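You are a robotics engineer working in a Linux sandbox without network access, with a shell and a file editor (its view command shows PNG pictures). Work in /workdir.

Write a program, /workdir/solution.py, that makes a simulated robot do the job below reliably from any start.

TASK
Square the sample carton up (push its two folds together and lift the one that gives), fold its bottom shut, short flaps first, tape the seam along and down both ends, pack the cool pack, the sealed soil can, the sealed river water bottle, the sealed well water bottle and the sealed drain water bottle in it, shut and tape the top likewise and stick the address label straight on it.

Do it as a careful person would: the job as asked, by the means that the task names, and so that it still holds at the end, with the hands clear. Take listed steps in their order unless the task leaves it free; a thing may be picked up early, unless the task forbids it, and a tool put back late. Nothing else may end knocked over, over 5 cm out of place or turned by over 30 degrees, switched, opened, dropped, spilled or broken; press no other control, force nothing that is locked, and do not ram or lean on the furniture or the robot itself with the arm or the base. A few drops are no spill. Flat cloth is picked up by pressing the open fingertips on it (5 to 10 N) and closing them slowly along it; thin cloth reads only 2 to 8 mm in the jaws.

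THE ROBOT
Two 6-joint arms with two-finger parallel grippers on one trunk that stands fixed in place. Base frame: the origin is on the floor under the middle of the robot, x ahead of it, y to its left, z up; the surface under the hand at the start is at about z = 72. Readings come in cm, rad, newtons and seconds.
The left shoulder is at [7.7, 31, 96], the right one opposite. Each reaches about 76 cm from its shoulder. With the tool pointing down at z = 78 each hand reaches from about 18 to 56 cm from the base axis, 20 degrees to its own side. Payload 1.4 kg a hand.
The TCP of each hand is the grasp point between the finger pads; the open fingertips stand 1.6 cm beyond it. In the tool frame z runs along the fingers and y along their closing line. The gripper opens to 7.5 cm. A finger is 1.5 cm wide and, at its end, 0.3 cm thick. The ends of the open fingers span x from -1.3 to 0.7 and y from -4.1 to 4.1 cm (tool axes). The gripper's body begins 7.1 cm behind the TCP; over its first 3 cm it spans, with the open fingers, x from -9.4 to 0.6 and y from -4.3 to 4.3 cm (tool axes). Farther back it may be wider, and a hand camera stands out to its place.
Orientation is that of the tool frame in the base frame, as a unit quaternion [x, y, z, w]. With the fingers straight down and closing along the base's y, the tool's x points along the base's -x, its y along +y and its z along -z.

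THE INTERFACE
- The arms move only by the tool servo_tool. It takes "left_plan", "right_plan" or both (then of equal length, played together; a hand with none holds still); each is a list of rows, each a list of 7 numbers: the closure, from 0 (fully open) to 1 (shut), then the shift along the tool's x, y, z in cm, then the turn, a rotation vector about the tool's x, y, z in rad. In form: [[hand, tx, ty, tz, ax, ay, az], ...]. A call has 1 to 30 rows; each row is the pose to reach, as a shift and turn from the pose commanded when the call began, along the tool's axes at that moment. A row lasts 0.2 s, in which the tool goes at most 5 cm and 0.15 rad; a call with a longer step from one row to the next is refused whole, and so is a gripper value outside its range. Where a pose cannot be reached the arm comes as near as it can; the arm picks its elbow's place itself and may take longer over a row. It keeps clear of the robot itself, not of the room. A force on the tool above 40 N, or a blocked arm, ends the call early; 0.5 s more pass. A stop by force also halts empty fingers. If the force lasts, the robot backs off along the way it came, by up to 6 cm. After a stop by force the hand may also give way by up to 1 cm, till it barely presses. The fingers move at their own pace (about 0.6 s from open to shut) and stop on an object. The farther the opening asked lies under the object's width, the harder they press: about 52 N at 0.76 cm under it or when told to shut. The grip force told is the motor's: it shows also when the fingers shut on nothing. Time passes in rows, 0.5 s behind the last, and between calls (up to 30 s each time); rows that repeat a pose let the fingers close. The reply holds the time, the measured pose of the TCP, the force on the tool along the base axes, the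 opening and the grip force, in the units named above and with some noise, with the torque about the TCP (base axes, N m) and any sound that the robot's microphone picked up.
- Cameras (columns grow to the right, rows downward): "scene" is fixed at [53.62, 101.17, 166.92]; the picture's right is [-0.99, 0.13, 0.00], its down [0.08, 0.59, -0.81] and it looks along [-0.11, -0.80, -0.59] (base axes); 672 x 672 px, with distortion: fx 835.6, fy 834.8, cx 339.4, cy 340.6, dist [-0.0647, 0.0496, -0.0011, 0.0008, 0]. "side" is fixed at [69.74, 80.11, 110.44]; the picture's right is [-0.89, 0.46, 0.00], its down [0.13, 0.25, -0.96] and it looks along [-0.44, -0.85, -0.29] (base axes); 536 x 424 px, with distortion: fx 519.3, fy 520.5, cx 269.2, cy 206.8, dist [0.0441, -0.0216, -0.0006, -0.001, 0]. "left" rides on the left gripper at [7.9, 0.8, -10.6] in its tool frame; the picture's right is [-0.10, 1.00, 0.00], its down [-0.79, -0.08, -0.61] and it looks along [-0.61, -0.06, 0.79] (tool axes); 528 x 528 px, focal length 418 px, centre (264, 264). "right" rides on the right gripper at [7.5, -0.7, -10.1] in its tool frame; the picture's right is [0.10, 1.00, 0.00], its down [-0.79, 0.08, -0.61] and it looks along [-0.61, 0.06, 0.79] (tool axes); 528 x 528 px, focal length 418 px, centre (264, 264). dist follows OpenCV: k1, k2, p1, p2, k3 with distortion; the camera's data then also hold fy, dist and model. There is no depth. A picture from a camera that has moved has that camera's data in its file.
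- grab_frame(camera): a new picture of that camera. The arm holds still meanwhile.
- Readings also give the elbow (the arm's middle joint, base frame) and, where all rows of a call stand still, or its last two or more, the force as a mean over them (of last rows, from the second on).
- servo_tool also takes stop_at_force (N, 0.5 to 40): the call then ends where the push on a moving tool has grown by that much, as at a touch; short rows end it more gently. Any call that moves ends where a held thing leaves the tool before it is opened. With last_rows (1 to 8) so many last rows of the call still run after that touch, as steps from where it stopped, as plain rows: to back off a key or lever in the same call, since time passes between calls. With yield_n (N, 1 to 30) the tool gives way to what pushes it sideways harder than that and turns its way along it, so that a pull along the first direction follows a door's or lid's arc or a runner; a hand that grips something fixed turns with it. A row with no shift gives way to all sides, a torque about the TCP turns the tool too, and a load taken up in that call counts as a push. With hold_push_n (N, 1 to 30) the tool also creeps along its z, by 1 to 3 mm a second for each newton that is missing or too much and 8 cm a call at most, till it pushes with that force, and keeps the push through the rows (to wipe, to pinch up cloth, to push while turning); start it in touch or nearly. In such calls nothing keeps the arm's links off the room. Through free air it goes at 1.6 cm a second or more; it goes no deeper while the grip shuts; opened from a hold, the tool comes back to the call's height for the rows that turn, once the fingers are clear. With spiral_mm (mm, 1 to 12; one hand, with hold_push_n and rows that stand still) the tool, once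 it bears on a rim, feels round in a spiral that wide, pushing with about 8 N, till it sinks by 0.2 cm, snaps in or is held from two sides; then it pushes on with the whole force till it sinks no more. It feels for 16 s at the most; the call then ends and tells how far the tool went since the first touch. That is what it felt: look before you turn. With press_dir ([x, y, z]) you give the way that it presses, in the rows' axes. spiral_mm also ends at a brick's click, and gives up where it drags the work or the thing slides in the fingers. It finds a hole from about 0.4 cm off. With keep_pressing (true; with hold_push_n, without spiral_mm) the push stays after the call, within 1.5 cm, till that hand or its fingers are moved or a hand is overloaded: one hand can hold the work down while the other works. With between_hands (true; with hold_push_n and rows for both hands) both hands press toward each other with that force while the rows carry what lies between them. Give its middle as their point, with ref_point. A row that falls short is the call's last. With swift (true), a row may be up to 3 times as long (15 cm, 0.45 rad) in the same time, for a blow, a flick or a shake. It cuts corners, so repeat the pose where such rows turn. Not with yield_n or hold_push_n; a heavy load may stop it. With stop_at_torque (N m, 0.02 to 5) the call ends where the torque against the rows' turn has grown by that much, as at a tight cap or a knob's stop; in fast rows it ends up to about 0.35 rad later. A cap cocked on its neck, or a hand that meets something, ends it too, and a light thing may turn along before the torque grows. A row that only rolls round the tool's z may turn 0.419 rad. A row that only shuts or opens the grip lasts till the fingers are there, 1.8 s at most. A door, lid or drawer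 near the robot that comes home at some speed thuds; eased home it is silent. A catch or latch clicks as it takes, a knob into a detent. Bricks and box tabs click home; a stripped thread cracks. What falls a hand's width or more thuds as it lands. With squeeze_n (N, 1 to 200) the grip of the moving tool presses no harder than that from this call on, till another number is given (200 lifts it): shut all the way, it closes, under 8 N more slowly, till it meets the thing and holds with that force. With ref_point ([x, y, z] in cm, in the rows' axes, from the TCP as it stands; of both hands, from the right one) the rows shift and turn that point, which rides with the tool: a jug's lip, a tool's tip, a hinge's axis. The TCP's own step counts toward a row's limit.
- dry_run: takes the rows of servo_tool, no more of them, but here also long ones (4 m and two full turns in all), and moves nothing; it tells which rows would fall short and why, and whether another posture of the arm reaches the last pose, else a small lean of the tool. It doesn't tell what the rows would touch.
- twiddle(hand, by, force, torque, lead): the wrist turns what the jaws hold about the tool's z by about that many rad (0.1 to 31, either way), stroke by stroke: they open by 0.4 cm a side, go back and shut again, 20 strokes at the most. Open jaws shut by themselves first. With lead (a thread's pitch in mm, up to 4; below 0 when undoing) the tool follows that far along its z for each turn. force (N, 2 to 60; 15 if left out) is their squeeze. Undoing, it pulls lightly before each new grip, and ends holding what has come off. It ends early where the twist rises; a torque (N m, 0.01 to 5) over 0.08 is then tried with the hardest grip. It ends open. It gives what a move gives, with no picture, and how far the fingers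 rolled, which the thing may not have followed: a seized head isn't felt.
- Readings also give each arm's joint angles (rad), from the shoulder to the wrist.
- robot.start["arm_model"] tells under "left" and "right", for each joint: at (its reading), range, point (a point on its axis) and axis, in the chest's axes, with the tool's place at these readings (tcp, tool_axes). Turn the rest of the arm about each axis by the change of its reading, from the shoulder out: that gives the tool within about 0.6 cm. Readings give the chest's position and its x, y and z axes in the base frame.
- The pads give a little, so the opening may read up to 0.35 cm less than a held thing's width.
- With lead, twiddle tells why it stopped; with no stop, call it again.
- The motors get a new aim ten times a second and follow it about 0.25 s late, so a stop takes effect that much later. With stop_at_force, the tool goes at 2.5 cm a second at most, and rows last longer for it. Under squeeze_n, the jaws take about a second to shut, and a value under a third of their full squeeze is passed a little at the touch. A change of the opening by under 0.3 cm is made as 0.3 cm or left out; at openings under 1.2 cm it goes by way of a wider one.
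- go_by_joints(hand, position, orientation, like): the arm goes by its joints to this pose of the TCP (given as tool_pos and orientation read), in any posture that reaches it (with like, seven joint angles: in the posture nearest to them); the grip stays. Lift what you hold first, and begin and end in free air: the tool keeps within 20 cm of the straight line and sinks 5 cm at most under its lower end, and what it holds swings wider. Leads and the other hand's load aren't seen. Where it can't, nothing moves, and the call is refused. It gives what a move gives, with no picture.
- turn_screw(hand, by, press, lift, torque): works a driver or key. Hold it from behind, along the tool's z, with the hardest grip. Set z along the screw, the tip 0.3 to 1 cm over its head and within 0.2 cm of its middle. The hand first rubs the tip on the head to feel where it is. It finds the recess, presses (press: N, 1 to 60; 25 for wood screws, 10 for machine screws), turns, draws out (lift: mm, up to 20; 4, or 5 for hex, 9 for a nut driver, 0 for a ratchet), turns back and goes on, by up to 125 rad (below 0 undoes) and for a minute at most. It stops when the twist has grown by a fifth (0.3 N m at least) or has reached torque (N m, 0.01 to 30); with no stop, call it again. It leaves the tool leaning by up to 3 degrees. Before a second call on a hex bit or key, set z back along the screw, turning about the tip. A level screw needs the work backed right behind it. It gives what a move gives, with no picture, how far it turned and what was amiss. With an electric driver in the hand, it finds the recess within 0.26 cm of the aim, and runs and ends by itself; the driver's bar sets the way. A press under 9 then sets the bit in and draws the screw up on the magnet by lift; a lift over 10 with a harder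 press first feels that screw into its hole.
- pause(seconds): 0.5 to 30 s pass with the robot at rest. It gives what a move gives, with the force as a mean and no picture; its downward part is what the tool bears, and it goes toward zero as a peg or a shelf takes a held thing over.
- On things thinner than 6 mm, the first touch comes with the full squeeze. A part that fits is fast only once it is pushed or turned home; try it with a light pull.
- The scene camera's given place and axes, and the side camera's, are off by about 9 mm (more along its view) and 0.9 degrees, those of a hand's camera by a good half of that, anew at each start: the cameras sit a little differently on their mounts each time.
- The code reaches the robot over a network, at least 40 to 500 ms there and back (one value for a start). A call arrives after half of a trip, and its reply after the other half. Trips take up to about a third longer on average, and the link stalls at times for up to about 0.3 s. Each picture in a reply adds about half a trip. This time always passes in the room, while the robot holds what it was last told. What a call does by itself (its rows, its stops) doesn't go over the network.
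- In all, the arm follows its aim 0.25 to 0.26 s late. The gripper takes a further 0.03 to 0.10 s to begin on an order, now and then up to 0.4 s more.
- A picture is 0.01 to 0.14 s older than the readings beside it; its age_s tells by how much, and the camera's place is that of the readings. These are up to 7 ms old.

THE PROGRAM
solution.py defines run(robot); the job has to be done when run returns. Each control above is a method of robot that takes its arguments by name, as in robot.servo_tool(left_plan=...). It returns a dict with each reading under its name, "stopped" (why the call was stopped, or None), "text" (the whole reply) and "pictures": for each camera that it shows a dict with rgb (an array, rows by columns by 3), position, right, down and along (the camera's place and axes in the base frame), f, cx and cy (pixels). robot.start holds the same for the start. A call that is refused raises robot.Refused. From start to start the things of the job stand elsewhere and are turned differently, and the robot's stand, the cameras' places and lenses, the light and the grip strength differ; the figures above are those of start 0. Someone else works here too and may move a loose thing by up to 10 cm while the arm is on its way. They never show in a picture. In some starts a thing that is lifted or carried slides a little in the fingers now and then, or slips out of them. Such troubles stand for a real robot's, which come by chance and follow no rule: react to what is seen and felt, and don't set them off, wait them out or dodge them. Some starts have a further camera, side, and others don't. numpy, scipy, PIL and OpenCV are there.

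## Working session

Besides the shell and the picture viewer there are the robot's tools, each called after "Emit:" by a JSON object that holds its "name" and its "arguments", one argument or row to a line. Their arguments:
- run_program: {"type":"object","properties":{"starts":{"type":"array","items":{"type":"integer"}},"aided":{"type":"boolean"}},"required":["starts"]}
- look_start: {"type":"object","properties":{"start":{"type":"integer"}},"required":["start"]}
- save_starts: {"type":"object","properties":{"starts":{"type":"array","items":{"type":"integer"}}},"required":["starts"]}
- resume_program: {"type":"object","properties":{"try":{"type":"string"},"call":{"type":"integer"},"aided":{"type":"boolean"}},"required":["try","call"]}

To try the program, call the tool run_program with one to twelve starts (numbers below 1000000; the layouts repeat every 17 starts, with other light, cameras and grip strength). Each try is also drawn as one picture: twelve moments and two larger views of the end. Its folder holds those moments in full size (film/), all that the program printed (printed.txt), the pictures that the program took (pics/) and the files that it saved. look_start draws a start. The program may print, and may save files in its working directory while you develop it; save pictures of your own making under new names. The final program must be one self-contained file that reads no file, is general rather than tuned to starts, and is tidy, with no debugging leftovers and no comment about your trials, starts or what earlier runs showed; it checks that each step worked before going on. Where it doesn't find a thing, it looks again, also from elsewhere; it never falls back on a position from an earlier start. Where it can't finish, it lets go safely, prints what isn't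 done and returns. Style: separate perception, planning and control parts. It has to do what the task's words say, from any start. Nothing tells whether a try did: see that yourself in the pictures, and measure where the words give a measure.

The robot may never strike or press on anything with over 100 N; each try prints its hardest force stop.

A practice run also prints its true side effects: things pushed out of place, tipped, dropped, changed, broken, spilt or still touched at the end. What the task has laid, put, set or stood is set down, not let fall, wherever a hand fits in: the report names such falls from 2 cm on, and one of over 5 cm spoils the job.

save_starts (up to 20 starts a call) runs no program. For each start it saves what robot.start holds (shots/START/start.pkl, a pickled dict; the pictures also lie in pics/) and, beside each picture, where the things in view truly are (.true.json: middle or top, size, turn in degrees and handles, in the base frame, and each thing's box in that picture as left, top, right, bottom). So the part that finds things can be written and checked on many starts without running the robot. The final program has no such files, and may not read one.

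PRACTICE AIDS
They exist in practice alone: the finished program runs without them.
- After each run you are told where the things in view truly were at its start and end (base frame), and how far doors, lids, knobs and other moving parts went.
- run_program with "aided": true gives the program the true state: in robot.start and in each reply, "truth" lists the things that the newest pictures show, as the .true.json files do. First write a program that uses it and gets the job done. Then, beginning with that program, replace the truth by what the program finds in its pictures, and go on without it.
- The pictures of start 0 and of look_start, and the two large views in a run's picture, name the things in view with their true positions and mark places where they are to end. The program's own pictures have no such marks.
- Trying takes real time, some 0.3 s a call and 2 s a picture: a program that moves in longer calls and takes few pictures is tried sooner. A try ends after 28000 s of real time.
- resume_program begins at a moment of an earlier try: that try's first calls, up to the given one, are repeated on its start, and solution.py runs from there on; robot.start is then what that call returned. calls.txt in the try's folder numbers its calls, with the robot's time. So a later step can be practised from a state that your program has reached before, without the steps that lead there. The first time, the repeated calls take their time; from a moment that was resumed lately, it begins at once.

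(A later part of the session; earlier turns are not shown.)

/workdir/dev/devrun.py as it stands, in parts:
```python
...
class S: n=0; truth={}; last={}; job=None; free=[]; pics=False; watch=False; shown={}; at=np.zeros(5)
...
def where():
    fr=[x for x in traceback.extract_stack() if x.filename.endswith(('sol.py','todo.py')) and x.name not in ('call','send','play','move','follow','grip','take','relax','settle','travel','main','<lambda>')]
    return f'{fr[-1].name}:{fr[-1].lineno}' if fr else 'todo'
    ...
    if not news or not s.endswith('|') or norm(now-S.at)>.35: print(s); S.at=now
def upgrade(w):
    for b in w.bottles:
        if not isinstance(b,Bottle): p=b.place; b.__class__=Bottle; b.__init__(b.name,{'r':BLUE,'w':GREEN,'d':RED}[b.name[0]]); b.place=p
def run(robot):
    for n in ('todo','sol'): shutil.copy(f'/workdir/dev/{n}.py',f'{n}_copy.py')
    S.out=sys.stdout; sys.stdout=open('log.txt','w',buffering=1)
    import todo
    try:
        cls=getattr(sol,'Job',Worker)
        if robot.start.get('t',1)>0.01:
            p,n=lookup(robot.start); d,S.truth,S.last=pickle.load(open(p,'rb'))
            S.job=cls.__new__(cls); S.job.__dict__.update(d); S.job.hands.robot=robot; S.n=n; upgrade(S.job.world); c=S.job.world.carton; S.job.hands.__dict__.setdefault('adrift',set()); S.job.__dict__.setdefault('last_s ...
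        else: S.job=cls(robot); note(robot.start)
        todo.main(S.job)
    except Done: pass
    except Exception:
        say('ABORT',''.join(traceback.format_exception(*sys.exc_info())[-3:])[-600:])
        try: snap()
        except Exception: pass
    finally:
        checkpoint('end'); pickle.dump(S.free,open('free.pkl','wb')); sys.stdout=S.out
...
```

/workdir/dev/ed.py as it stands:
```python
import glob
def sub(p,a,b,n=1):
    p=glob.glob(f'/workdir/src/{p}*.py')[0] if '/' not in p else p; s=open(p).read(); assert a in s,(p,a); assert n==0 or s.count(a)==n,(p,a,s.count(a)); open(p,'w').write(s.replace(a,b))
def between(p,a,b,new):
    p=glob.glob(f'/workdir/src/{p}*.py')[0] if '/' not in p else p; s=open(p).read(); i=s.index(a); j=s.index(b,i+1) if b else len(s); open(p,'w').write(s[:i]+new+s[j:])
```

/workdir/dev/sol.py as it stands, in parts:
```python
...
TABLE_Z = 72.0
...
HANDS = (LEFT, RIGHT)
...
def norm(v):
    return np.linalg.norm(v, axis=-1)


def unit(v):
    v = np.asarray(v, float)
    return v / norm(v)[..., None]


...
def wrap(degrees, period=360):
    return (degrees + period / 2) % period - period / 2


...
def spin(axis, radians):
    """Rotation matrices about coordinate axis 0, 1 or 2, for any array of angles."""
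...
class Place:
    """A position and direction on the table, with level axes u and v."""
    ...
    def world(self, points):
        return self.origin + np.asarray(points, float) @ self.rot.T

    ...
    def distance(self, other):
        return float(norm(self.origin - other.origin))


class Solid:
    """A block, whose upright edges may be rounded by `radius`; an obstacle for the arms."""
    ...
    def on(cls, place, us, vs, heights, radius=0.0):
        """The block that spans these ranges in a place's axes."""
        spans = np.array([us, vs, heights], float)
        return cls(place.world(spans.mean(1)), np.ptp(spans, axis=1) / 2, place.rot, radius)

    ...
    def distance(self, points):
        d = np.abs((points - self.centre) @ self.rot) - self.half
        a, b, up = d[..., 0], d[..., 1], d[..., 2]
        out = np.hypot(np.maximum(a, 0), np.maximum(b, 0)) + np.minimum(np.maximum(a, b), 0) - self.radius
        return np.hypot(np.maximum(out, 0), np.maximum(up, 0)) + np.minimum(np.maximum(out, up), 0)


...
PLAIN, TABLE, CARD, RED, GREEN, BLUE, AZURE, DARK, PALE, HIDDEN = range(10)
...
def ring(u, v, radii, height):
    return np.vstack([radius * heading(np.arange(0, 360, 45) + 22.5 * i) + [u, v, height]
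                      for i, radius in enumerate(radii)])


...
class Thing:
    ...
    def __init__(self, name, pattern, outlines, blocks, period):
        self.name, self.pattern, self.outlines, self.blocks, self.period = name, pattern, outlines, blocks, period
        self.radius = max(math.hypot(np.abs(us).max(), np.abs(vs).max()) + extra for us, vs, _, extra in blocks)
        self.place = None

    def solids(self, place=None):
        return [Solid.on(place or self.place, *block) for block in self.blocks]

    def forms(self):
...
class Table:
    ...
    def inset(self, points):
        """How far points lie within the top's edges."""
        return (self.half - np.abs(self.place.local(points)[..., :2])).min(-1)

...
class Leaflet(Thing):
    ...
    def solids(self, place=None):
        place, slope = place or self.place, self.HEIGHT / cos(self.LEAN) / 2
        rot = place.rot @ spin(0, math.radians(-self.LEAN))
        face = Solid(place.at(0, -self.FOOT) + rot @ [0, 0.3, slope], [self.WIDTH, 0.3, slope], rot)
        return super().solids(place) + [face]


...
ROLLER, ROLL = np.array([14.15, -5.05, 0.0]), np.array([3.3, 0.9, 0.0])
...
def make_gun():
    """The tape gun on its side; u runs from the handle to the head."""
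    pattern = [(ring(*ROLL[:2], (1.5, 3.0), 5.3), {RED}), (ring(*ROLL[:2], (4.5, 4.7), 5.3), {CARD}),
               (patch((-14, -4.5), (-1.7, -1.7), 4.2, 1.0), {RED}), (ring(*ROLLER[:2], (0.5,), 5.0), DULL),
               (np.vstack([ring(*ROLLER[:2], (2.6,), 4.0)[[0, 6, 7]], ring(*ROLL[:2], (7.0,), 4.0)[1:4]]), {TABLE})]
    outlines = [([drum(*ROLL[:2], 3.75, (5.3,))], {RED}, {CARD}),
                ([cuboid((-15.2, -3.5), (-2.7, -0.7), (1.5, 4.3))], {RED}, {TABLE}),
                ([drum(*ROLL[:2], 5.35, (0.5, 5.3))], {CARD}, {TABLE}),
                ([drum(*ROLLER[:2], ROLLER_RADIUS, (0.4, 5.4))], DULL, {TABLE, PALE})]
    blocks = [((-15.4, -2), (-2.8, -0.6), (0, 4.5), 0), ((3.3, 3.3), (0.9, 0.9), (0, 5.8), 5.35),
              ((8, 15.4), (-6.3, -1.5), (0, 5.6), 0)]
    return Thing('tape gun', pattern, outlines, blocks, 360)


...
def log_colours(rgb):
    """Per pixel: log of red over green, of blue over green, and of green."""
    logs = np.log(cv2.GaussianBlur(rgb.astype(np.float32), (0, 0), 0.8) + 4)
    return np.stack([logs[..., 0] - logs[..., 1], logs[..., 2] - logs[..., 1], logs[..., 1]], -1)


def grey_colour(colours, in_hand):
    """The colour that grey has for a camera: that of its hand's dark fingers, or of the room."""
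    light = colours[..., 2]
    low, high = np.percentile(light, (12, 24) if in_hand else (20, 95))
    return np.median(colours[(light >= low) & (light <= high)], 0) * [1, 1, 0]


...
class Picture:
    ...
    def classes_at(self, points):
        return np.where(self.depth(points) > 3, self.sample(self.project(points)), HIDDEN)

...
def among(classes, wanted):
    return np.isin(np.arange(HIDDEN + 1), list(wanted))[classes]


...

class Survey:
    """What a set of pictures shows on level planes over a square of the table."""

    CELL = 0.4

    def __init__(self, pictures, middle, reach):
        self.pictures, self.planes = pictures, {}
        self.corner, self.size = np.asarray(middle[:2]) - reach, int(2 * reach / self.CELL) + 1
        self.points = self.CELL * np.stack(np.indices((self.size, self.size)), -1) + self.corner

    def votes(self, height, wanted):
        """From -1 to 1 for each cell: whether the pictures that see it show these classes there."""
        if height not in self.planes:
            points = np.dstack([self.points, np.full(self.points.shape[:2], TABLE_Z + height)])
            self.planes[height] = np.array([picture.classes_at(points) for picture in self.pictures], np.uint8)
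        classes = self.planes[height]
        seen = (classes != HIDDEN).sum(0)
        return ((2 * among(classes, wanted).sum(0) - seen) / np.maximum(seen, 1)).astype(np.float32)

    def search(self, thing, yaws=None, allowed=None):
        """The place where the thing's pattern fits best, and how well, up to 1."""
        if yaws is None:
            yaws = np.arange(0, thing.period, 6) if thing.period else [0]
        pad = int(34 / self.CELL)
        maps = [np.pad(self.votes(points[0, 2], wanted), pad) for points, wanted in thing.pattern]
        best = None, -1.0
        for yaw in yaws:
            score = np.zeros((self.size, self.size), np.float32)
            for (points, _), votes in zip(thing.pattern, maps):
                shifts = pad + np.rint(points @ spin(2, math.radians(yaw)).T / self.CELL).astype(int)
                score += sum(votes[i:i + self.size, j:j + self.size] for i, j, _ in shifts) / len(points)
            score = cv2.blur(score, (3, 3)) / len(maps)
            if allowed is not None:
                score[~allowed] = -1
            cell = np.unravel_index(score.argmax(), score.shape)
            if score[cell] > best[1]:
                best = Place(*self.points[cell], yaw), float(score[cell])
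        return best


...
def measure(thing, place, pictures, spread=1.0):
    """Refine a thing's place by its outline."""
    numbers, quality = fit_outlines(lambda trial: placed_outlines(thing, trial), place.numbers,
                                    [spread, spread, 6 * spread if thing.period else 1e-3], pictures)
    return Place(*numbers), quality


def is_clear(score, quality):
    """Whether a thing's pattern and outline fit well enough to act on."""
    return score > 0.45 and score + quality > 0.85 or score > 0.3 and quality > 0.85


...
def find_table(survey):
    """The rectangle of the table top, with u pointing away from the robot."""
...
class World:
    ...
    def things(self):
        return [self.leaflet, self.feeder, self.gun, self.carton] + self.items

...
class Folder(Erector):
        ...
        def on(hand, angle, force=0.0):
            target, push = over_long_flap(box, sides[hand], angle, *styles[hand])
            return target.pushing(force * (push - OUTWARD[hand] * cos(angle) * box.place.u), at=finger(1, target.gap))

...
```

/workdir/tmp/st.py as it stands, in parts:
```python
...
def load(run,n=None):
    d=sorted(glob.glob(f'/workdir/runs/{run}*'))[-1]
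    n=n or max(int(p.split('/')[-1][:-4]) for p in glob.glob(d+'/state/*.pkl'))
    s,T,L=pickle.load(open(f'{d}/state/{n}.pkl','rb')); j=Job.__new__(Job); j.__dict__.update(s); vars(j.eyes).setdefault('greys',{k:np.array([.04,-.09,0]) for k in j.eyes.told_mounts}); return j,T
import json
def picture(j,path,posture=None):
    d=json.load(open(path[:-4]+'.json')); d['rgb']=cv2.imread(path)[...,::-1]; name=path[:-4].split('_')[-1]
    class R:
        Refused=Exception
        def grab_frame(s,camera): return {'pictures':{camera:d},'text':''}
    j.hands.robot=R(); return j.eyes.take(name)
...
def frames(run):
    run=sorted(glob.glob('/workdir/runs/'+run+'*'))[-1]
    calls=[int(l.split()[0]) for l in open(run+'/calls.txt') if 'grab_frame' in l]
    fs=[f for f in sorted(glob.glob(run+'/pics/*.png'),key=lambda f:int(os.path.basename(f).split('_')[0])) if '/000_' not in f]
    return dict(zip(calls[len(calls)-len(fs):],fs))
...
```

View /workdir/tmp/z.png

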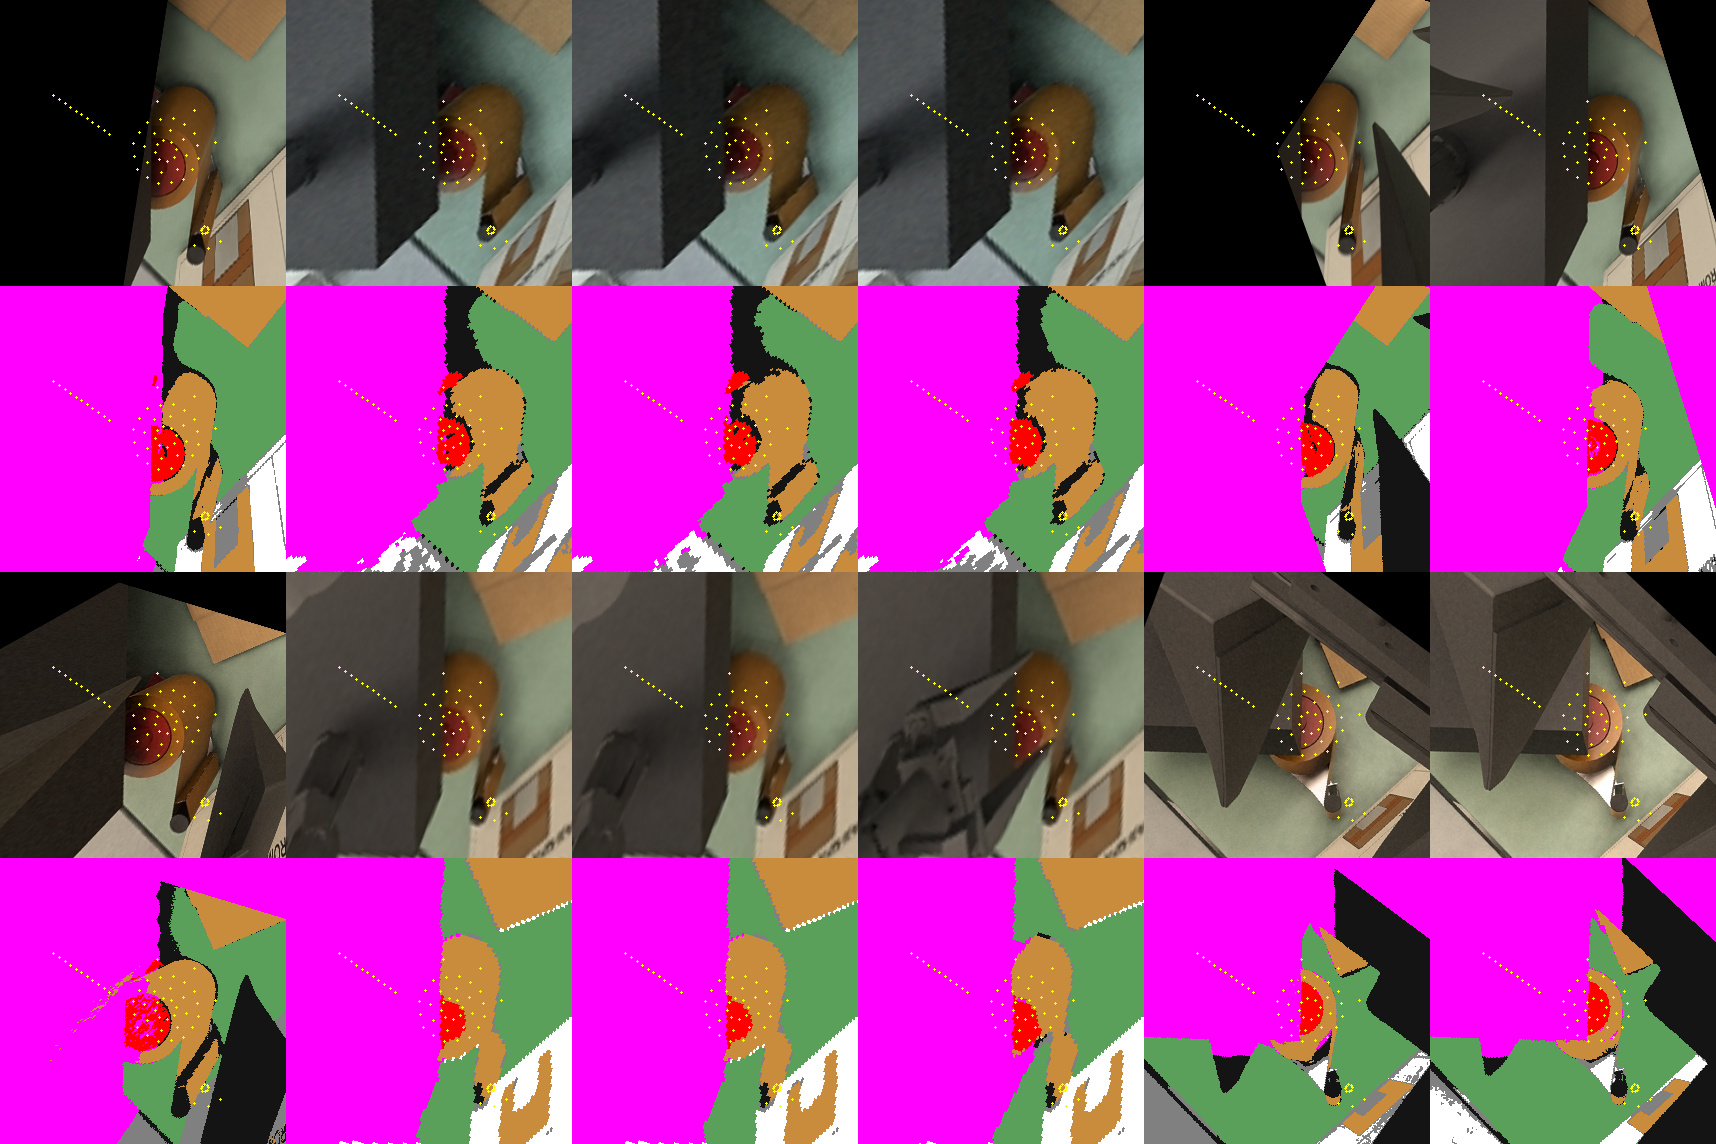

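```bash
cd /workdir/tmp; cat > v2.py <<'EOF'
from st import *
import pickle
out={}
for d in sorted(glob.glob('/workdir/runs/13[26]_start*')):
    run=d.split('/')[-1]; n=min(int(p.split('/')[-1][:-4]) for p in glob.glob(d+'/state/*.pkl'))
    j,T=load(run,n); j.eyes.reference={}
    j.eyes.greys={k:grey_colour(log_colours(cv2.imread(f'{d}/pics/000_{k}.png')[...,::-1]),k in HANDS) for k in j.eyes.told_mounts}
    if run=='136_start53': continue
    fr=frames(run); ks=sorted(fr)[:20]; pics=[picture(j,fr[k]) for k in ks]
    j.hands.robot=None; out[run]=(j.world,T,pics)
pickle.dump(out,open('surveys.pkl','wb'))
EOF
python3 v2.py; cat > v3.py <<'EOF'
from st import *
D=pickle.load(open('surveys.pkl','rb'))
class S2(Survey):
    POW=4; FLOOR=.7
    def votes(self,height,wanted):
        if height not in self.planes:
            points = np.dstack([self.points, np.full(self.points.shape[:2], TABLE_Z + height)])
            classes=np.array([picture.classes_at(points) for picture in self.pictures], np.uint8)
            w=np.array([unit(p.pos-points)[...,2]**self.POW for p in self.pictures],np.float32)*(classes!=HIDDEN)
            self.planes[height]=classes,w/np.maximum(w.sum(0),1e-6)
        classes,w=self.planes[height]
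        return (w*(2*among(classes,wanted)-1)).sum(0,dtype=np.float32)
if __name__=='__main__':
  for run,(w,T,pics) in D.items():
    g=make_gun(); t=T.get('tape gun'); true=Place(*t['centre'][:2],t['yaw']) if t else w.gun.place; out=[]
    g2=make_gun(); g2.pattern[-1]=(g2.pattern[-1][0],{TABLE,PALE})
    for cls,gg in ((Survey,g),(S2,g),(S2,g2)):
        sv=cls(pics,true.origin,24); pl,sc=sv.search(gg); m,q=measure(gg,pl,pics)
        out.append(f'{sc:.2f} {q:.2f} d{m.distance(true):4.1f} {wrap(m.yaw-true.yaw):4.0f}')
    print(run[-2:],true.numbers,' | '.join(out),[round(float(np.mean([sv.votes(pts[0,2],w)[tuple(np.rint((m.world(q)[:2]-sv.corner)/sv.CELL).astype(int))] for q in pts])),2) for pts,w in gg.pattern])
EOF
python3 v3.py
```

```text
36 [ 11.7 -50.8 -35. ] 0.31 0.08 d19.2  -30 | 0.71 0.34 d 0.7    0 | 0.71 0.34 d 0.7    0 [0.84, 0.84, 0.45, 0.93, 0.62]
37 [  1.1 -47.2 -35. ] 0.60 0.54 d 0.7   -0 | 0.71 0.54 d 0.7   -0 | 0.71 0.54 d 0.7   -0 [0.43, 0.56, 1.0, 1.0, 0.59]
38 [  8.2 -47.2 -35. ] 0.57 0.55 d 0.4    2 | 0.79 0.54 d 0.3    2 | 0.80 0.54 d 0.3    2 [1.0, 1.0, 0.64, 0.89, 0.83]
40 [ 18.8 -43.7 -35. ] 0.37 0.39 d 1.3    1 | 0.54 0.39 d 1.3    1 | 0.56 0.39 d 1.3    1 [0.82, 0.78, 0.25, 0.99, -0.14]
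41 [ 44.2 -27.6  10. ] 0.47 0.47 d 0.9    1 | 0.67 0.47 d 0.9    1 | 0.69 0.47 d 0.9    1 [0.86, 0.91, 0.77, 0.79, 0.17]
42 [  4.7 -50.8 -35. ] 0.59 0.41 d 0.9    1 | 0.84 0.41 d 0.9    1 | 0.84 0.41 d 0.9    1 [0.96, 0.76, 1.0, 0.79, 0.66]
43 [ 49.2 -32.6  10. ] 0.39 0.34 d 0.9    1 | 0.68 0.34 d 0.9    1 | 0.69 0.34 d 0.9    1 [0.77, 0.72, 0.74, 0.88, 0.71]
48 [ 15.3 -47.2 -35. ] 0.51 0.51 d 0.5   -1 | 0.79 0.51 d 0.5   -1 | 0.83 0.51 d 0.5   -1 [0.93, 0.93, 0.64, 1.0, 0.85]
49 [ 49.2 -57.6  10. ] 0.57 0.44 d 0.9    2 | 0.85 0.44 d 0.9    2 | 0.88 0.44 d 0.9    2 [1.0, 1.0, 1.0, 1.0, 0.76]
51 [  4.7 -50.8 -35. ] 0.69 0.40 d 0.8    1 | 0.87 0.40 d 0.7    1 | 0.87 0.40 d 0.7    1 [0.91, 0.9, 1.0, 0.99, 0.78]
52 [  1.1 -47.2 -35. ] 0.38 0.38 d 1.6    2 | 0.51 0.39 d 1.7    2 | 0.53 0.39 d 1.7    2 [0.32, 0.59, 0.82, 0.7, 0.49]
56 [  1.1 -47.2 -35. ] 0.26 0.24 d 0.5   -0 | 0.49 0.24 d 0.5   -0 | 0.49 0.24 d 0.5   -0 [0.19, 0.94, 0.71, 0.88, -0.04]
55 [  8.2 -47.2 -35. ] 0.51 0.55 d 0.3    2 | 0.71 0.54 d 0.6    1 | 0.71 0.54 d 0.6    1 [1.0, 1.0, 0.18, 0.88, 0.73]
57 [ 18.8 -43.7 -35. ] 0.30 0.15 d21.8   -7 | 0.62 0.37 d 1.5    1 | 0.63 0.37 d 1.5    1 [0.74, 0.77, 0.55, 0.9, 0.08]
58 [ 44.2 -27.6  10. ] 0.35 0.31 d 0.4    2 | 0.59 0.31 d 0.4    2 | 0.61 0.31 d 0.4    2 [0.81, 0.82, 0.5, 0.9, 0.28]
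61 [ 11.7 -36.6 -35. ] 0.30 0.15 d 9.1  -42 | 0.34 0.36 d 0.4    0 | 0.34 0.36 d 0.4    0 [0.51, 0.32, 0.0, 0.91, 0.19]
62 [ -2.4 -50.8 -35. ] 0.66 0.34 d 2.1   -0 | 0.74 0.33 d 2.1   -0 | 0.74 0.33 d 2.1   -0 [0.94, 0.65, 0.58, 0.79, 0.69]
63 [ 11.7 -36.6 -35. ] 0.29 0.13 d22.9   17 | 0.40 0.37 d 1.6   -4 | 0.41 0.37 d 1.6   -4 [0.87, 0.44, 0.0, 0.48, 0.11]
64 [  8.2 -47.2 -35. ] 0.41 0.34 d 1.7    3 | 0.59 0.34 d 1.7    3 | 0.60 0.34 d 1.7    3 [1.0, 0.83, 0.45, 0.87, 0.48]
65 [ 15.3 -47.2 -35. ] 0.55 0.44 d 0.9   -1 | 0.83 0.44 d 0.9   -1 | 0.83 0.44 d 0.9   -1 [0.85, 0.88, 0.82, 0.96, 0.76]
66 [ 49.2 -57.6  10. ] 0.50 0.52 d 1.2    2 | 0.93 0.52 d 1.2    2 | 0.94 0.52 d 1.2    2 [0.98, 0.99, 1.0, 1.0, 0.73]
67 [  4.7 -57.8 -35. ] 0.42 0.40 d 1.4    0 | 0.87 0.40 d 1.4    0 | 0.87 0.40 d 1.4    0 [0.9, 0.81, 0.83, 0.98, 0.8]
69 [  1.1 -47.2 -35. ] 0.46 0.48 d 0.9    1 | 0.55 0.46 d 0.9    1 | 0.57 0.48 d 0.9    1 [0.01, 0.63, 1.0, 1.0, 0.5]
```

```bash
cd /workdir/dev; python3 - <<'EOF'
from ed import *
between('d_','''    def votes(self, height, wanted):''','''    def search(self''','''    def votes(self, height, wanted):
        """From -1 to 1 for each cell: whether the pictures show these classes there. Steep views count most."""
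        if height not in self.planes:
            points = np.dstack([self.points, np.full(self.points.shape[:2], TABLE_Z + height)])
            classes = np.array([picture.classes_at(points) for picture in self.pictures], np.uint8)
            weights = np.float32([unit(picture.pos - points)[..., 2] ** 4 for picture in self.pictures]) * (classes != HIDDEN)
            self.planes[height] = classes, weights / np.maximum(weights.sum(0), 1e-6)
        classes, weights = self.planes[height]
        return np.where(among(classes, wanted), weights, -weights).sum(0)

''')
between('d_','''        maps = [np.pad(self.votes(points[0, 2], wanted), pad)''','''            if allowed is not None:''','''        maps = [np.pad(self.votes(points[0, 2], wanted), pad) for points, wanted in thing.pattern]
        covered = np.pad(np.float32(under_beam(self.points)), pad)
        best = None, -1.0
        for yaw in yaws:
            score, hidden = np.zeros((2, self.size, self.size), np.float32)
            for (points, _), votes in zip(thing.pattern, maps):
                shifts = pad + np.rint(points @ spin(2, math.radians(yaw)).T / self.CELL).astype(int)
                windows = [np.s_[i:i + self.size, j:j + self.size] for i, j, _ in shifts]
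                score += sum(votes[window] for window in windows) / len(windows)
                hidden += sum(covered[window] for window in windows[::3]) / len(windows[::3])
            score = cv2.blur(score, (3, 3)) / (len(maps) - np.minimum(hidden, 0.35 * len(maps)))
''')
sub('d_','''class Survey:''','''def under_beam(points):
    """Whether places on the table lie under the beam that carries the arms."""
    return (np.abs(points[..., 0] - 3.85) < 11.85) & (np.abs(points[..., 1]) < 43.3)


class Survey:''')
sub('b_things',"ring(*ROLL[:2], (7.0,), 4.0)[1:4]]), {TABLE})]","ring(*ROLL[:2], (7.0,), 4.0)[1:4]]), {TABLE, PALE})]")
sub('./devrun.py',"S.job.hands.__dict__.setdefault('adrift',set());","S.job.hands.__dict__.setdefault('adrift',set()); vars(S.job.eyes).setdefault('greys',{k:np.array([.04,-.09,0]) for k in S.job.eyes.told_mounts});")
EOF
./build; grep -n "TRUNK =" -A4 ../src/*.py; cd ../tmp; cat > v4.py <<'EOF'
from st import *
D=pickle.load(open('surveys.pkl','rb'))
for run,(w,T,pics) in list(D.items())[int(sys.argv[1])::2]:
    t0=time.time(); sv=Survey(pics,(35,-5),90); table=find_table(sv); facing=table.place.yaw-90; w.gun=make_gun()
    cells = np.dstack([sv.points, np.full(sv.points.shape[:2], TABLE_Z)]); allowed = table.inset(cells) > 0
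    turns = {w.leaflet: facing + np.arange(-12, 13, 4), w.carton: facing + np.arange(-90, 90, 5)}; out=[]
    for th in [w.leaflet, w.carton, w.feeder, w.gun, *w.bottles, *w.items[:2]]:
        pl,sc=sv.search(th,turns.get(th),allowed); m,q=measure(th,pl,pics); t=T.get(th.name)
        f,fs=sv.search(th,turns.get(th),allowed&(norm(cells-pl.origin)>max(4,th.radius)))
        d=m.distance(Place(*t['centre'][:2],0)) if t else 0
        out.append(f"{th.name[:2]} {100*sc:.0f}/{100*q:.0f}/{100*fs:.0f}"+(f' !{d:.0f}' if d>2.6 else '')+('' if is_clear(sc,q) else '?'))
        for solid in th.solids(m): allowed &= solid.distance(cells) > 0
    print(run[-2:],' '.join(out),table.half.round(),f'{time.time()-t0:.0f}s',flush=True)
EOF
(python3 v4.py 0 > o0 &  python3 v4.py 1 > o1; wait); cat o0 o1
```

```text
../src/b_robot.py:31:TRUNK = [BEAM, Solid.post(0, 0, 6.5, 0, 85), Solid.post(-3.5, 0, 2.5, 85, 170)]
../src/b_robot.py-32-SHOULDERS = [Solid.post(6, y, 4.5, 85, 99) for y in (30, -30)]
../src/b_robot.py-33-
../src/b_robot.py-34-
../src/b_robot.py-35-def hand_spheres(pos, rot, gap):
36 le 62/48/42 ca 83/64/23 ad 52/70/21 ta 71/34/46 ri 89/66/45 we 87/64/45 dr 78/59/65 co 69/52/48 so 57/57/25 [32. 55.] 7s
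38 le 63/45/45 ca 89/52/30 ad 64/68/36 ta 95/55/38 ri 51/42/44 !10 we 86/73/44 dr 98/87/60 co 76/61/48 so 49/64/32 [32. 55.] 7s
41 le 36/0/35? ca 80/70/24 ad 61/75/25 ta 69/47/-18 ri 83/77/1 we 97/85/1 dr 93/71/54 co 74/71/17 so 60/59/20 [32. 55.] 8s
43 le 77/49/55 ca 83/57/22 ad 74/53/28 ta 66/34/-11 ri 98/88/1 we 92/69/0 dr 97/89/54 co 79/40/23 so 88/72/44 [32. 55.] 7s
49 le 84/56/34 ca 82/59/26 ad 63/66/21 ta 88/44/-4 ri 98/81/1 we 78/71/1 dr 80/82/56 co 68/59/19 so 78/70/31 [32. 55.] 8s
52 le 61/39/42 ca 91/57/31 ad 66/60/42 ta 58/38/35 ri 70/66/40 we 86/75/40 dr 82/45/80 !57 co 76/63/46 so 60/49/25 [32. 56.] 7s
55 le 65/46/47 ca 90/50/26 ad 60/57/32 ta 85/56/46 ri 71/55/44 we 87/71/44 dr 96/88/58 co 81/65/47 so 50/58/26 [33. 55.] 7s
58 le 44/37/38? ca 78/61/24 ad 62/79/25 ta 60/31/-17 ri 83/78/1 we 97/88/2 dr 96/87/51 co 68/76/14 so 63/73/28 [32. 54.] 7s
62 le 65/48/57 ca 96/68/29 ad 67/47/37 ta 73/33/37 ri 93/64/46 we 83/65/46 dr 71/61/54 co 77/59/46 so 75/56/33 [32. 56.] 8s
64 le 65/42/33 ca 96/62/35 ad 53/46/33 ta 66/34/41 ri 67/42/43 !7 we 98/88/43 dr 90/77/57 co 67/63/50 so 70/61/31 [32. 56.] 8s
66 le 85/52/39 ca 82/62/25 ad 66/64/18 ta 93/52/-0 ri 98/83/2 we 75/61/1 dr 75/81/53 co 77/67/21 so 82/74/35 [32. 55.] 8s
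69 le 59/50/51 ca 96/70/31 ad 64/66/41 ta 60/47/48 ri 73/66/42 we 81/75/42 dr 95/114/81 !66 co 77/59/43 so 24/27/24? [32. 56.] 8s
37 le 61/48/25 ca 71/55/25 ad 57/65/25 ta 71/52/43 ri 90/59/44 we 81/73/44 dr 95/150/83 !88 co 67/56/43 so 65/73/41 [32. 55.] 8s
40 le 64/48/44 ca 80/65/23 ad 77/69/26 ta 70/39/46 ri 80/66/43 we 97/68/43 dr 98/61/84 co 82/66/44 so 48/51/28 [32. 55.] 7s
42 le 64/46/54 ca 100/55/31 ad 61/52/37 ta 88/40/28 ri 82/62/47 we 86/60/47 dr 83/69/54 co 79/58/50 so 33/46/30? [33. 56.] 7s
48 le 73/54/26 ca 76/56/29 ad 53/61/37 ta 91/50/37 ri 89/60/46 we 97/73/46 dr 77/56/76 !84 co 70/68/41 so 63/58/41 [32. 55.] 7s
51 le 51/48/38 ca 84/58/27 ad 62/72/35 ta 88/40/45 ri 91/73/47 we 92/69/47 dr 92/77/63 co 75/58/47 so 68/68/35 [32. 56.] 7s
56 le 63/48/45 ca 96/67/36 ad 66/58/35 ta 49/24/31? ri 91/71/42 we 93/83/42 dr 99/99/75 co 65/63/50 so 55/67/37 [32. 56.] 7s
57 le 64/51/48 ca 80/60/26 ad 66/87/24 ta 80/37/46 ri 88/63/38 we 80/71/38 dr 94/64/84 co 87/76/46 so 63/64/37 [32. 55.] 7s
61 le 61/44/29 ca 81/51/38 ad 62/56/30 ta 52/37/46 ri 96/82/43 we 98/80/43 dr 97/86/63 co 59/58/43 so 63/62/39 [32. 56.] 7s
63 le 62/39/35 ca 93/55/34 ad 61/65/19 ta 63/37/44 ri 81/73/44 we 97/76/44 dr 94/47/84 !74 co 70/71/40 !8 so 71/54/36 [33. 56.] 8s
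65 le 70/53/37 ca 90/56/25 ad 60/62/33 ta 93/42/52 ri 91/68/43 we 93/77/43 dr 82/62/70 co 68/59/37 so 72/63/45 [32. 56.] 8s
67 le 55/35/34 ca 86/65/22 ad 54/73/41 ta 87/39/30 ri 91/74/46 we 78/73/46 dr 75/73/68 co 55/61/42 so 65/63/24 [32. 55.] 9s
```

```bash
cd /workdir/dev; python3 - <<'EOF'
from ed import *
sub('d_',"covered = np.pad(np.float32(under_beam(self.points)), pad)","covered = np.pad(np.float32(under_beam(self.points) & thing.is_long), pad)")
sub('b_things',"""        self.place = None

    def solids(self, place=None):
        return [Solid.on(place""","""        self.place = None

    @property
    def is_long(self):
        """Whether a part of it may lie out of sight under the robot's beam."""
        return self.radius > 12

    def solids(self, place=None):
        return [Solid.on(place""")
EOF
./build; cd ../tmp; cat > v5.py <<'EOF'
from st import *
D=pickle.load(open('surveys.pkl','rb'))
class S2(Survey):
    def votes(self,height,wanted):
        if height not in self.planes:
            points = np.dstack([self.points, np.full(self.points.shape[:2], TABLE_Z + height)])
            classes=np.array([picture.classes_at(points) for picture in self.pictures], np.uint8)
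            w=np.array([unit(p.pos-points)[...,2]**self.POW for p in self.pictures],np.float32)*(classes!=HIDDEN)
            self.planes[height]=classes,w/np.maximum(w.sum(0),1e-6)
        classes,w=self.planes[height]
        return (w*(2*among(classes,wanted)-1)).sum(0,dtype=np.float32)
R=[]
for run,(w,T,pics) in D.items():
    w.gun=make_gun(); row=[]
    for th in [w.leaflet, w.carton, w.feeder, w.gun, *w.bottles, *w.items[:2]]:
        t=T.get(th.name); c=t['centre'] if t and th is not w.leaflet else (th.place or Place(*T['tape gun']['centre'][:2],0)).origin; r=[]
        for p in (0,2,4):
            S2.POW=p; r.append(S2(pics,c,12).search(th)[1])
        row.append(r)
    R.append(row)
R=np.array(R); np.set_printoptions(precision=2)
for i,n in enumerate('le ca ad ta ri we dr co so'.split()): print(n,np.sort(R[:,i],0)[:3].T.tolist().__repr__()[:0],*np.sort(R[:,i],0)[:3].T,np.median(R[:,i],0))
EOF
python3 v5.py
```

```text
le  [0.13 0.14 0.18] [0.24 0.29 0.31] [0.25 0.33 0.34] [0.29 0.36 0.37]
ca  [0.11 0.12 0.14] [0.12 0.13 0.14] [0.12 0.14 0.15] [0.15 0.16 0.17]
ad  [0.4  0.44 0.45] [0.49 0.49 0.51] [0.51 0.52 0.53] [0.52 0.59 0.63]
ta  [0.19 0.24 0.25] [0.32 0.33 0.34] [0.34 0.35 0.36] [0.42 0.53 0.59]
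ri  [0.41 0.46 0.66] [0.43 0.57 0.7 ] [0.43 0.65 0.71] [0.82 0.87 0.89]
we  [0.64 0.75 0.75] [0.73 0.77 0.79] [0.74 0.78 0.79] [0.83 0.88 0.87]
dr  [0.68 0.69 0.71] [0.68 0.76 0.77] [0.71 0.76 0.76] [0.81 0.82 0.85]
co  [0.55 0.56 0.57] [0.56 0.58 0.59] [0.55 0.59 0.62] [0.68 0.71 0.73]
so  [-0.06  0.14  0.27] [0.04 0.3  0.39] [0.22 0.33 0.48] [0.48 0.6  0.63]  File "<stdin>", line 10
    """Whether a part of it may lie out of sight under the robot's beam."""
                                                                ^
SyntaxError: unterminated string literal (detected at line 10)
```

```bash
cd /workdir/dev; python3 - <<'EOF'
from ed import *
sub('d_',"covered = np.pad(np.float32(under_beam(self.points)), pad)","covered = np.pad(np.float32(under_beam(self.points) & thing.is_long), pad)")
sub('b_things','''        self.place = None

    def solids(self, place=None):
        return [Solid.on(place''','''        self.is_long = self.radius > 12                             # a part may lie out of sight under the robot's beam
        self.place = None

    def solids(self, place=None):
        return [Solid.on(place''')
sub('./devrun.py',"def upgrade(w):\n","def upgrade(w):\n    for t in [*w.things(),w.flat]:\n        if isinstance(t,Thing): t.is_long=t.radius>12\n")
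EOF
./build; cd ../tmp; sed -i "s/vars(j.eyes).setdefault/[setattr(t,'is_long',t.radius>12) for t in [*j.world.things(),j.world.flat] if isinstance(t,Thing)]; vars(j.eyes).setdefault/" st.py; python3 v2.py;  (python3 v4.py 0 > o0 &  python3 v4.py 1 > o1; wait); cat o0 o1 | grep '[!?]'; cd ..; dev/lq 136_start58 42 210 | head -30
```

```text
38 le 63/45/45 ca 89/52/30 ad 64/68/36 ta 95/55/38 ri 51/42/31 !10 we 86/73/28 dr 98/87/55 co 76/61/31 so 49/64/32 [32. 55.] 7s
41 le 36/0/35? ca 80/70/24 ad 61/75/25 ta 69/47/-18 ri 83/77/1 we 97/85/1 dr 93/71/54 co 74/71/17 so 60/59/20 [32. 55.] 8s
52 le 61/39/42 ca 91/57/31 ad 66/60/42 ta 58/38/35 ri 70/66/34 we 86/75/34 dr 82/45/80 !57 co 76/63/30 so 60/49/25 [32. 56.] 8s
58 le 44/37/38? ca 78/61/24 ad 62/79/25 ta 60/31/-17 ri 83/78/1 we 97/88/2 dr 96/87/51 co 68/76/14 so 63/73/28 [32. 54.] 8s
64 le 65/42/33 ca 96/62/35 ad 53/46/32 ta 66/34/41 ri 67/42/28 !7 we 98/88/28 dr 90/77/57 co 67/63/33 so 70/61/31 [32. 56.] 8s
69 le 59/50/51 ca 96/70/31 ad 64/66/32 ta 60/47/48 ri 73/66/30 we 81/75/30 dr 81/40/80 !57 co 77/59/28 so 24/27/21? [32. 56.] 9s
42 le 64/46/54 ca 100/55/31 ad 61/52/37 ta 88/40/28 ri 82/62/34 we 86/60/34 dr 83/69/54 co 79/58/33 so 33/46/30? [33. 56.] 8s
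56 le 63/48/45 ca 96/67/36 ad 66/58/35 ta 49/24/31? ri 91/71/27 we 93/83/27 dr 99/99/75 co 65/63/32 so 55/67/37 [32. 56.] 8s
63 le 62/39/35 ca 93/55/34 ad 61/65/13 ta 63/37/44 ri 81/73/30 we 97/76/30 dr 84/78/61 co 70/71/27 !8 so 71/54/36 [33. 56.] 9s
carry drain water bottle right 90 0.0 320 [ 35.4 -12.5  72.7] 15.29358270264023 1.2 True
   box  [ 40.4  -9.5 -59.5  91.1   5.4   0.2  -4.5   3.9] err [ 0.2  0.3  1.5 -1.2  4.5  1.  -4.   3.4] (np.float64(0.9581589958158996), 2)
   off
== checkpoint 486 9 pack the samples  cpu=19 t=1176
#492 bend:2874 L 34,1,88 e-0.1,0.2,-0.3 a0 g0.0 F1,-1,-0 | R 47,-20,80 e-0.0,-0.0,-0.2 a0 g0.0 F-1,1,0 
   T [47.2, -5.5, 77.2] yaw -61 tilt 90 | Lt=5
#493 bend:2874 L 35,-1,88 e-0.3,0.4,-0.5 a1 g0.0 F2,-3,-1 | R 47,-20,80 e-0.0,0.0,-0.2 a0 g0.0 F-1,2,0 
   T [47.2, -5.5, 77.2] yaw -61 tilt 90 | Lt=16
#494 bend:2874 L 36,-2,87 e-0.3,0.4,-0.6 a1 g0.0 F2,-4,-3 | R 47,-20,80 e-0.0,0.0,-0.2 a0 g0.0 F-2,3,0 
   T [47.2, -5.5, 77.2] yaw -61 tilt 90 | Lt=31
#495 bend:2874 L 37,-3,87 e-0.3,0.4,-0.6 a1 g0.0 F2,-3,-4 | R 47,-20,80 e-0.0,0.0,-0.2 a0 g0.0 F-1,2,0 
   T [47.2, -5.5, 77.2] yaw -61 tilt 90 | Lt=46
#496 bend:2874 L 37,-4,85 e-0.3,0.4,-0.6 a1 g0.0 F1,-2,-4 | R 47,-20,80 e-0.0,0.0,-0.2 a0 g0.0 F-1,2,0 
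   T [47.2, -5.5, 77.2] yaw -61 tilt 90 | Lt=62
#497 bend:2874 L 37,-5,84 e-0.4,0.5,-0.4 a1 g0.0 F1,-1,-5 | R 47,-20,80 e-0.0,0.0,-0.2 a0 g0.0 F-1,1,0 
   T [47.2, -5.5, 77.2] yaw -61 tilt 90 | Lt=77
#498 bend:2874 L 38,-5,83 e-0.5,0.7,-0.5 a2 g0.0 F0,-0,-5 | R 47,-20,80 e-0.0,0.0,-0.2 a0 g0.0 F-0,0,0 
   T [47.2, -5.5, 77.2] yaw -61 tilt 90 | Lt=96
#499 bend:2874 L 38,-5,81 e-0.6,0.7,-0.1 a2 g0.0 F-0,1,-4 | R 47,-20,80 e-0.0,0.0,-0.2 a0 g0.0 F0,-1,0 
   T [47.2, -5.5, 77.2] yaw -61 tilt 90 | Lt=110
#500 fold_short:2907 L 37,-4,94 e0.1,0.2,-0.5 a1 g0.0 | R 47,-20,80 e0.0,0.0,-0.2 a0 g0.0 
   T [47.2, -5.5, 77.2] yaw -61 tilt 90 | Lt=57
   box  [ 40.1 -10.2 -60.3  92.1   4.1   3.9  54.4  -0.2] err [-0.1 -0.4  0.7 -0.4  3.2  4.6 -3.  -0.6] (np.float64(0.8463949843260188), 2)
Setback while trying to fold the short top flaps: a pose is out of reach
#508 let_go:3411 L 34,0,80 e-0.2,0.3,-0.2 a0 g0.0 | R 28,-25,113 e0.0,0.1,0.2 a1 g7.5 
   T [47.5, -6.0, 77.2] yaw -61 tilt 90 |
   box  [ 40.5  -9.4 -60.8  92.2   1.8  -0.1  50.4   0.3] err [ 0.   0.8  0.2 -0.1  0.9  0.6 -6.9 -0.1] (np.float64(1.0545454545454545), 2)
Setback while trying to fold the short top flaps: a pose is out of reach
#523 let_go:3411 L 35,1,80 e-0.1,0.1,-0.2 a0 g0.0 | R 34,-23,108 e-0.2,0.2,-0.0 a0 g7.5 
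   box  [ 40.4  -9.6 -60.8  92.5   1.9  -0.8  48.1   0.7] err [-0.1  0.7  0.2  0.3  1.  -0.1 -9.2  0.3] (np.float64(1.1069958847736625), 2)
```

```bash
cd /workdir; dev/show search_near check_things; cat src/m_fold.py; grep -n "FOLD_SHORT\|def fold_short\|def steady\|STEADY" -A0 src/f_motions.py
```

```text
# j_worker.py
    def search_near(self, thing, pictures, reach=15, turns=36):
        """Where the pictures show a thing that may have been shifted a little, and how clearly."""
        world, survey = self.world, Survey(pictures, thing.place.origin, reach + thing.radius)
        cells = np.dstack([survey.points, np.full(survey.points.shape[:2], TABLE_Z)])
        allowed = norm(cells - thing.place.origin) < reach
        allowed &= clearance(cells[..., None, :] + Z / 2, 0.0, world.solids(thing, world.carton, *world.items)) > 0
        return survey.search(thing, thing.place.yaw + np.arange(-turns, turns + 1, 4) if thing.period else None, allowed)
# j_worker.py
    def check_things(self):
        """A glance from the scene camera, to follow whatever has been moved."""
        world, pictures = self.world, [self.eyes.take('scene')]
        for thing in world.loose():
            points = thing.place.world(thing.pattern[0][0])
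            shown = in_sight(pictures[0].pos[None], points, world.solids(thing))[0] & (pictures[0].classes_at(points) != HIDDEN)
            if shown.mean() > 0.8 and self.search_near(thing, pictures, 2, 4)[1] < 0.3:
                place, score = self.search_near(thing, pictures)
                if score > 0.5:
                    thing.place = place
                with suppress(Setback):
                    self.find(thing)


def hold_force(box):
    """What keeps the flaps shut and the box in its place; a packed box helps with its weight."""
    return 16.0 if box.on_flaps else 12.5


def crease_force(bent):
    """About what the fingertips need to bend a short flap so far from its rest."""
    return min(4.5, 0.16 * bent)


class Folder(Erector):
    """Folding the upper flaps shut, the short ones first."""

    SET = 0.53                           # the share of a fold that a crease keeps
    HALF_SHUT, BEGUN = 44, 16            # from these angles on a short and a long flap count as folded

    def bend(self, hand, steps, holder):
        """Push a flap through (target, way to push, expected force) steps while the other hand holds against it."""
        hands, extra = self.hands, 0.0
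        for target, push, force in steps:
            force = np.clip(force + extra, 0, 7.5) * push
            hands.move(1.0, ramp=1.5, **{hand: target.pushing(force), OTHER[hand]: holder.pushing(force * [-0.8, -0.8, 0])})
            extra -= hands.lag(hand) @ push

    def start_left_flap(self):
        """Begin the left short flap out of the pinch; leaning in, it keeps the tube square."""
        hands, box = self.hands, self.world.carton
        holder = pinch_end(box, RIGHT)
        self.bend(LEFT, [(*in_fork(box, angle), crease_force(angle)) for angle in (10, 22, 34, 46, 58, 70)], holder)
        hands.move(1.0, left=leave_fork(box), right=holder)
        box.angles[LEFT_END] = 70 * self.SET

    def back_up(self, hand):
        """Set the fingertips against an end wall."""
        box = self.world.carton
        way = self.way(BACK_WALL[hand], box, work=box.panels())
        self.travel(hand, way[0])
        self.hands.move(1.0, **{hand: way[1]})
        return way

    def fold_short(self, hand, holder):
        """Fold a short flap well beyond shut, so that it stays half shut."""
        hands, box, side = self.hands, self.world.carton, END[hand]
        style = self.style(FOLD_SHORT[hand], box, work=all_but_flap(box, side))
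        rest, deepest = box.angles[side], 118 if box.on_flaps else 103

        def at(angle):
            return on_short_flap(box, hand, angle, *style)

        self.travel(hand, at(rest - 22)[0].raised(8))
        hands.move(**{hand: at(rest - 22)[0]})
        angles = np.linspace(rest + 8, deepest, 2 + int((deepest - rest) / 17))
        self.bend(hand, [(*at(angle), crease_force(angle - rest)) for angle in angles], holder)
        away = [at(angle)[0] for angle in (85, 55)]
        hands.move(1.2, ramp=1.5, **{hand: away + [away[-1].raised(8)], OTHER[hand]: holder})
        box.angles[side] = deepest * self.SET

    def fold_backed(self, hand):
        way = self.back_up(OTHER[hand])
        self.fold_short(hand, way[1])
        self.hands.move(**{OTHER[hand]: way[0]})

    def fold_first_short(self):
        """Square the standing tube, fold its left flap and lead it by the right one to the work place."""
        self.hold_square()
        hands, box = self.hands, self.world.carton
        self.start_left_flap()
        self.fold_short(LEFT, pinch_end(box, RIGHT))
        self.world.carton = box.at(self.work)
        holder = pinch_end(self.world.carton, RIGHT)
        hands.move(0.8, 3, rest=2, right=[pinch_end(box.at(box.place.toward(self.work, 0.5)), RIGHT), holder])
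        hands.grip(RIGHT, 3)
        hands.move(right=holder.opened(3).raised(7))

    def fold_shorts(self):
        """Fold each short flap that still stands."""
        world = self.world
        if world.carton.on_flaps and max(world.carton.angles[side] for side in END.values()) < 22:
            self.fold_first_short()
            self.find_box(6, 8)
        for hand in HANDS * 2:
            if world.carton.angles[END[hand]] < self.HALF_SHUT:
                self.fold_backed(hand)
                self.find_box(4 if world.carton.on_flaps else 1, 10)
        if min(world.carton.angles[side] for side in END.values()) < self.HALF_SHUT:
            raise Setback('a short flap does not stay folded')

    def pinch_long(self, side):
        """Take a long flap by its left end. Returns the hand's target at any angle of that flap."""
        hands, box = self.hands, self.world.carton
        (dip,), rest = self.style(ROLL_LONG[side], box, other=hands.spheres(RIGHT)), box.angles[side]
        outside = on_long_flap(box, side, rest, dip, -3.5).opened(4.5)
        self.travel(LEFT, outside)
        hands.move(1.2, left=on_long_flap(box, side, rest, dip).opened(4.5))
        hands.grip(LEFT, 0)
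        if hands.gap(LEFT) < 0.12:
            raise Setback('a long flap is not in the fingers')

        def at(angle, inward=2.5):
            moment = np.interp(angle - rest, (0, 15, 30), (0.1, 0.33, 0.38)) * np.cross(Z, heading(box.place.yaw + side))
            return on_long_flap(box, side, angle, dip, inward).pushing(-4 * Z, -moment)
        return at

    def finish_long(self, side, at, start):
        """Roll a pinched long flap on from this angle, and let it go."""
        hands, fold = self.hands, long_folds(self.world.carton)[side]
        hands.move(1.0, 4.5, rest=2, left=[at(angle) for angle in np.linspace(start, fold, 4)])
        rest = fold * self.SET
        hands.move(1.0, 5, ramp=1.5, left=at(rest).slack())
        hands.grip(LEFT, 2.6)
        hands.move(1.2, left=at(rest, -4).slack().opened(2.6))
        self.world.carton.angles[side] = rest

    def trap_shorts(self, side):
        """Hold both short flaps down and trap them under a long flap."""
        hands, box = self.hands, self.world.carton
        above, down = self.way(SKI_ON, box, other=swept_by(self.arms[LEFT], self.way(ROLL_LONG[side], box)))
        self.park(LEFT)
        self.travel(RIGHT, above)
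        hands.move(1.0, ramp=1.2, right=[down.raised(5), down.raised(2).pushing(-4 * Z, at=SKI)])
        hands.move(CREEP, rest=2, right=down.pushing(-7.5 * Z, at=SKI))
        force = np.clip(7.5 + 2.5 * hands.lag(RIGHT, SKI)[2], 4, 13)
        hands.move(right=down.pushing(-force * Z, at=SKI))
        box.angles[LEFT_END] = box.angles[RIGHT_END] = 88
        at = self.pinch_long(side)
        hands.move(1.0, 4.5, left=[at(angle) for angle in (15, 30, 48)])
        hands.move(1.2, right=[down.raised(4), above.raised(2)])
        self.finish_long(side, at, 52)

    def fold_longs(self):
        """Fold both long flaps so far that they lean in over the short ones."""
        first, second = long_folds(self.world.carton)
        if self.world.carton.angles[first] < self.BEGUN:
            self.fold_shorts()
            self.trap_shorts(first)
        if self.world.carton.angles[second] < self.BEGUN:
            self.park(RIGHT)
            self.finish_long(second, self.pinch_long(second), 15)
        if min(self.find_box(2, 10).angles[side] for side in (first, second)) < self.BEGUN:
            raise Setback('a long flap does not stay folded')

    def shut_longs(self):
        """Press both long flaps down; then the left hand alone holds them, a finger on each."""
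        hands, box, sides = self.hands, self.world.carton, {LEFT: FAR_SIDE, RIGHT: NEAR_SIDE}
        styles = {hand: self.style(SHUT_LONG[hand], box) for hand in HANDS}

        def on(hand, angle, force=0.0):
            target, push = over_long_flap(box, sides[hand], angle, *styles[hand])
            return target.pushing(force * (push - OUTWARD[hand] * cos(angle) * box.place.u), at=finger(1, target.gap))

        rests = {hand: box.angles[side] for hand, side in sides.items()}
        stops = (0.08, 0.5), (0.38, 3), (0.65, 5.5), (0.84, 6.5), (1, 7)
        self.approach(**{hand: on(hand, max(18, rest - 25)).raised(5) for hand, rest in rests.items()})
        self.confirm_box(*HANDS)
        hands.move(**{hand: on(hand, max(18, rest - 25)) for hand, rest in rests.items()})
        hands.move(0.7 if min(rests.values()) < 70 else CREEP, **{
            hand: [on(hand, rest + share * (89 - rest), force) for share, force in stops] for hand, rest in rests.items()})
        if max(norm(hands.lag(hand)) for hand in HANDS) > 2.6:
            raise Setback('a long flap does not shut')
        hands.bear_down(LEFT, hold_force(box))
        hands.move(1.2, right=[on(RIGHT, 90), on(RIGHT, 90).backed(8)])
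        box.angles = dict.fromkeys(SIDES, 90.0)
178:def fold_short(hand):
--
192:FOLD_SHORT = {hand: Motion(hand, fold_short(hand), (0, 20, 40, 55, 70), (0, 30, -30, 60, -60)) for hand in HANDS}
```

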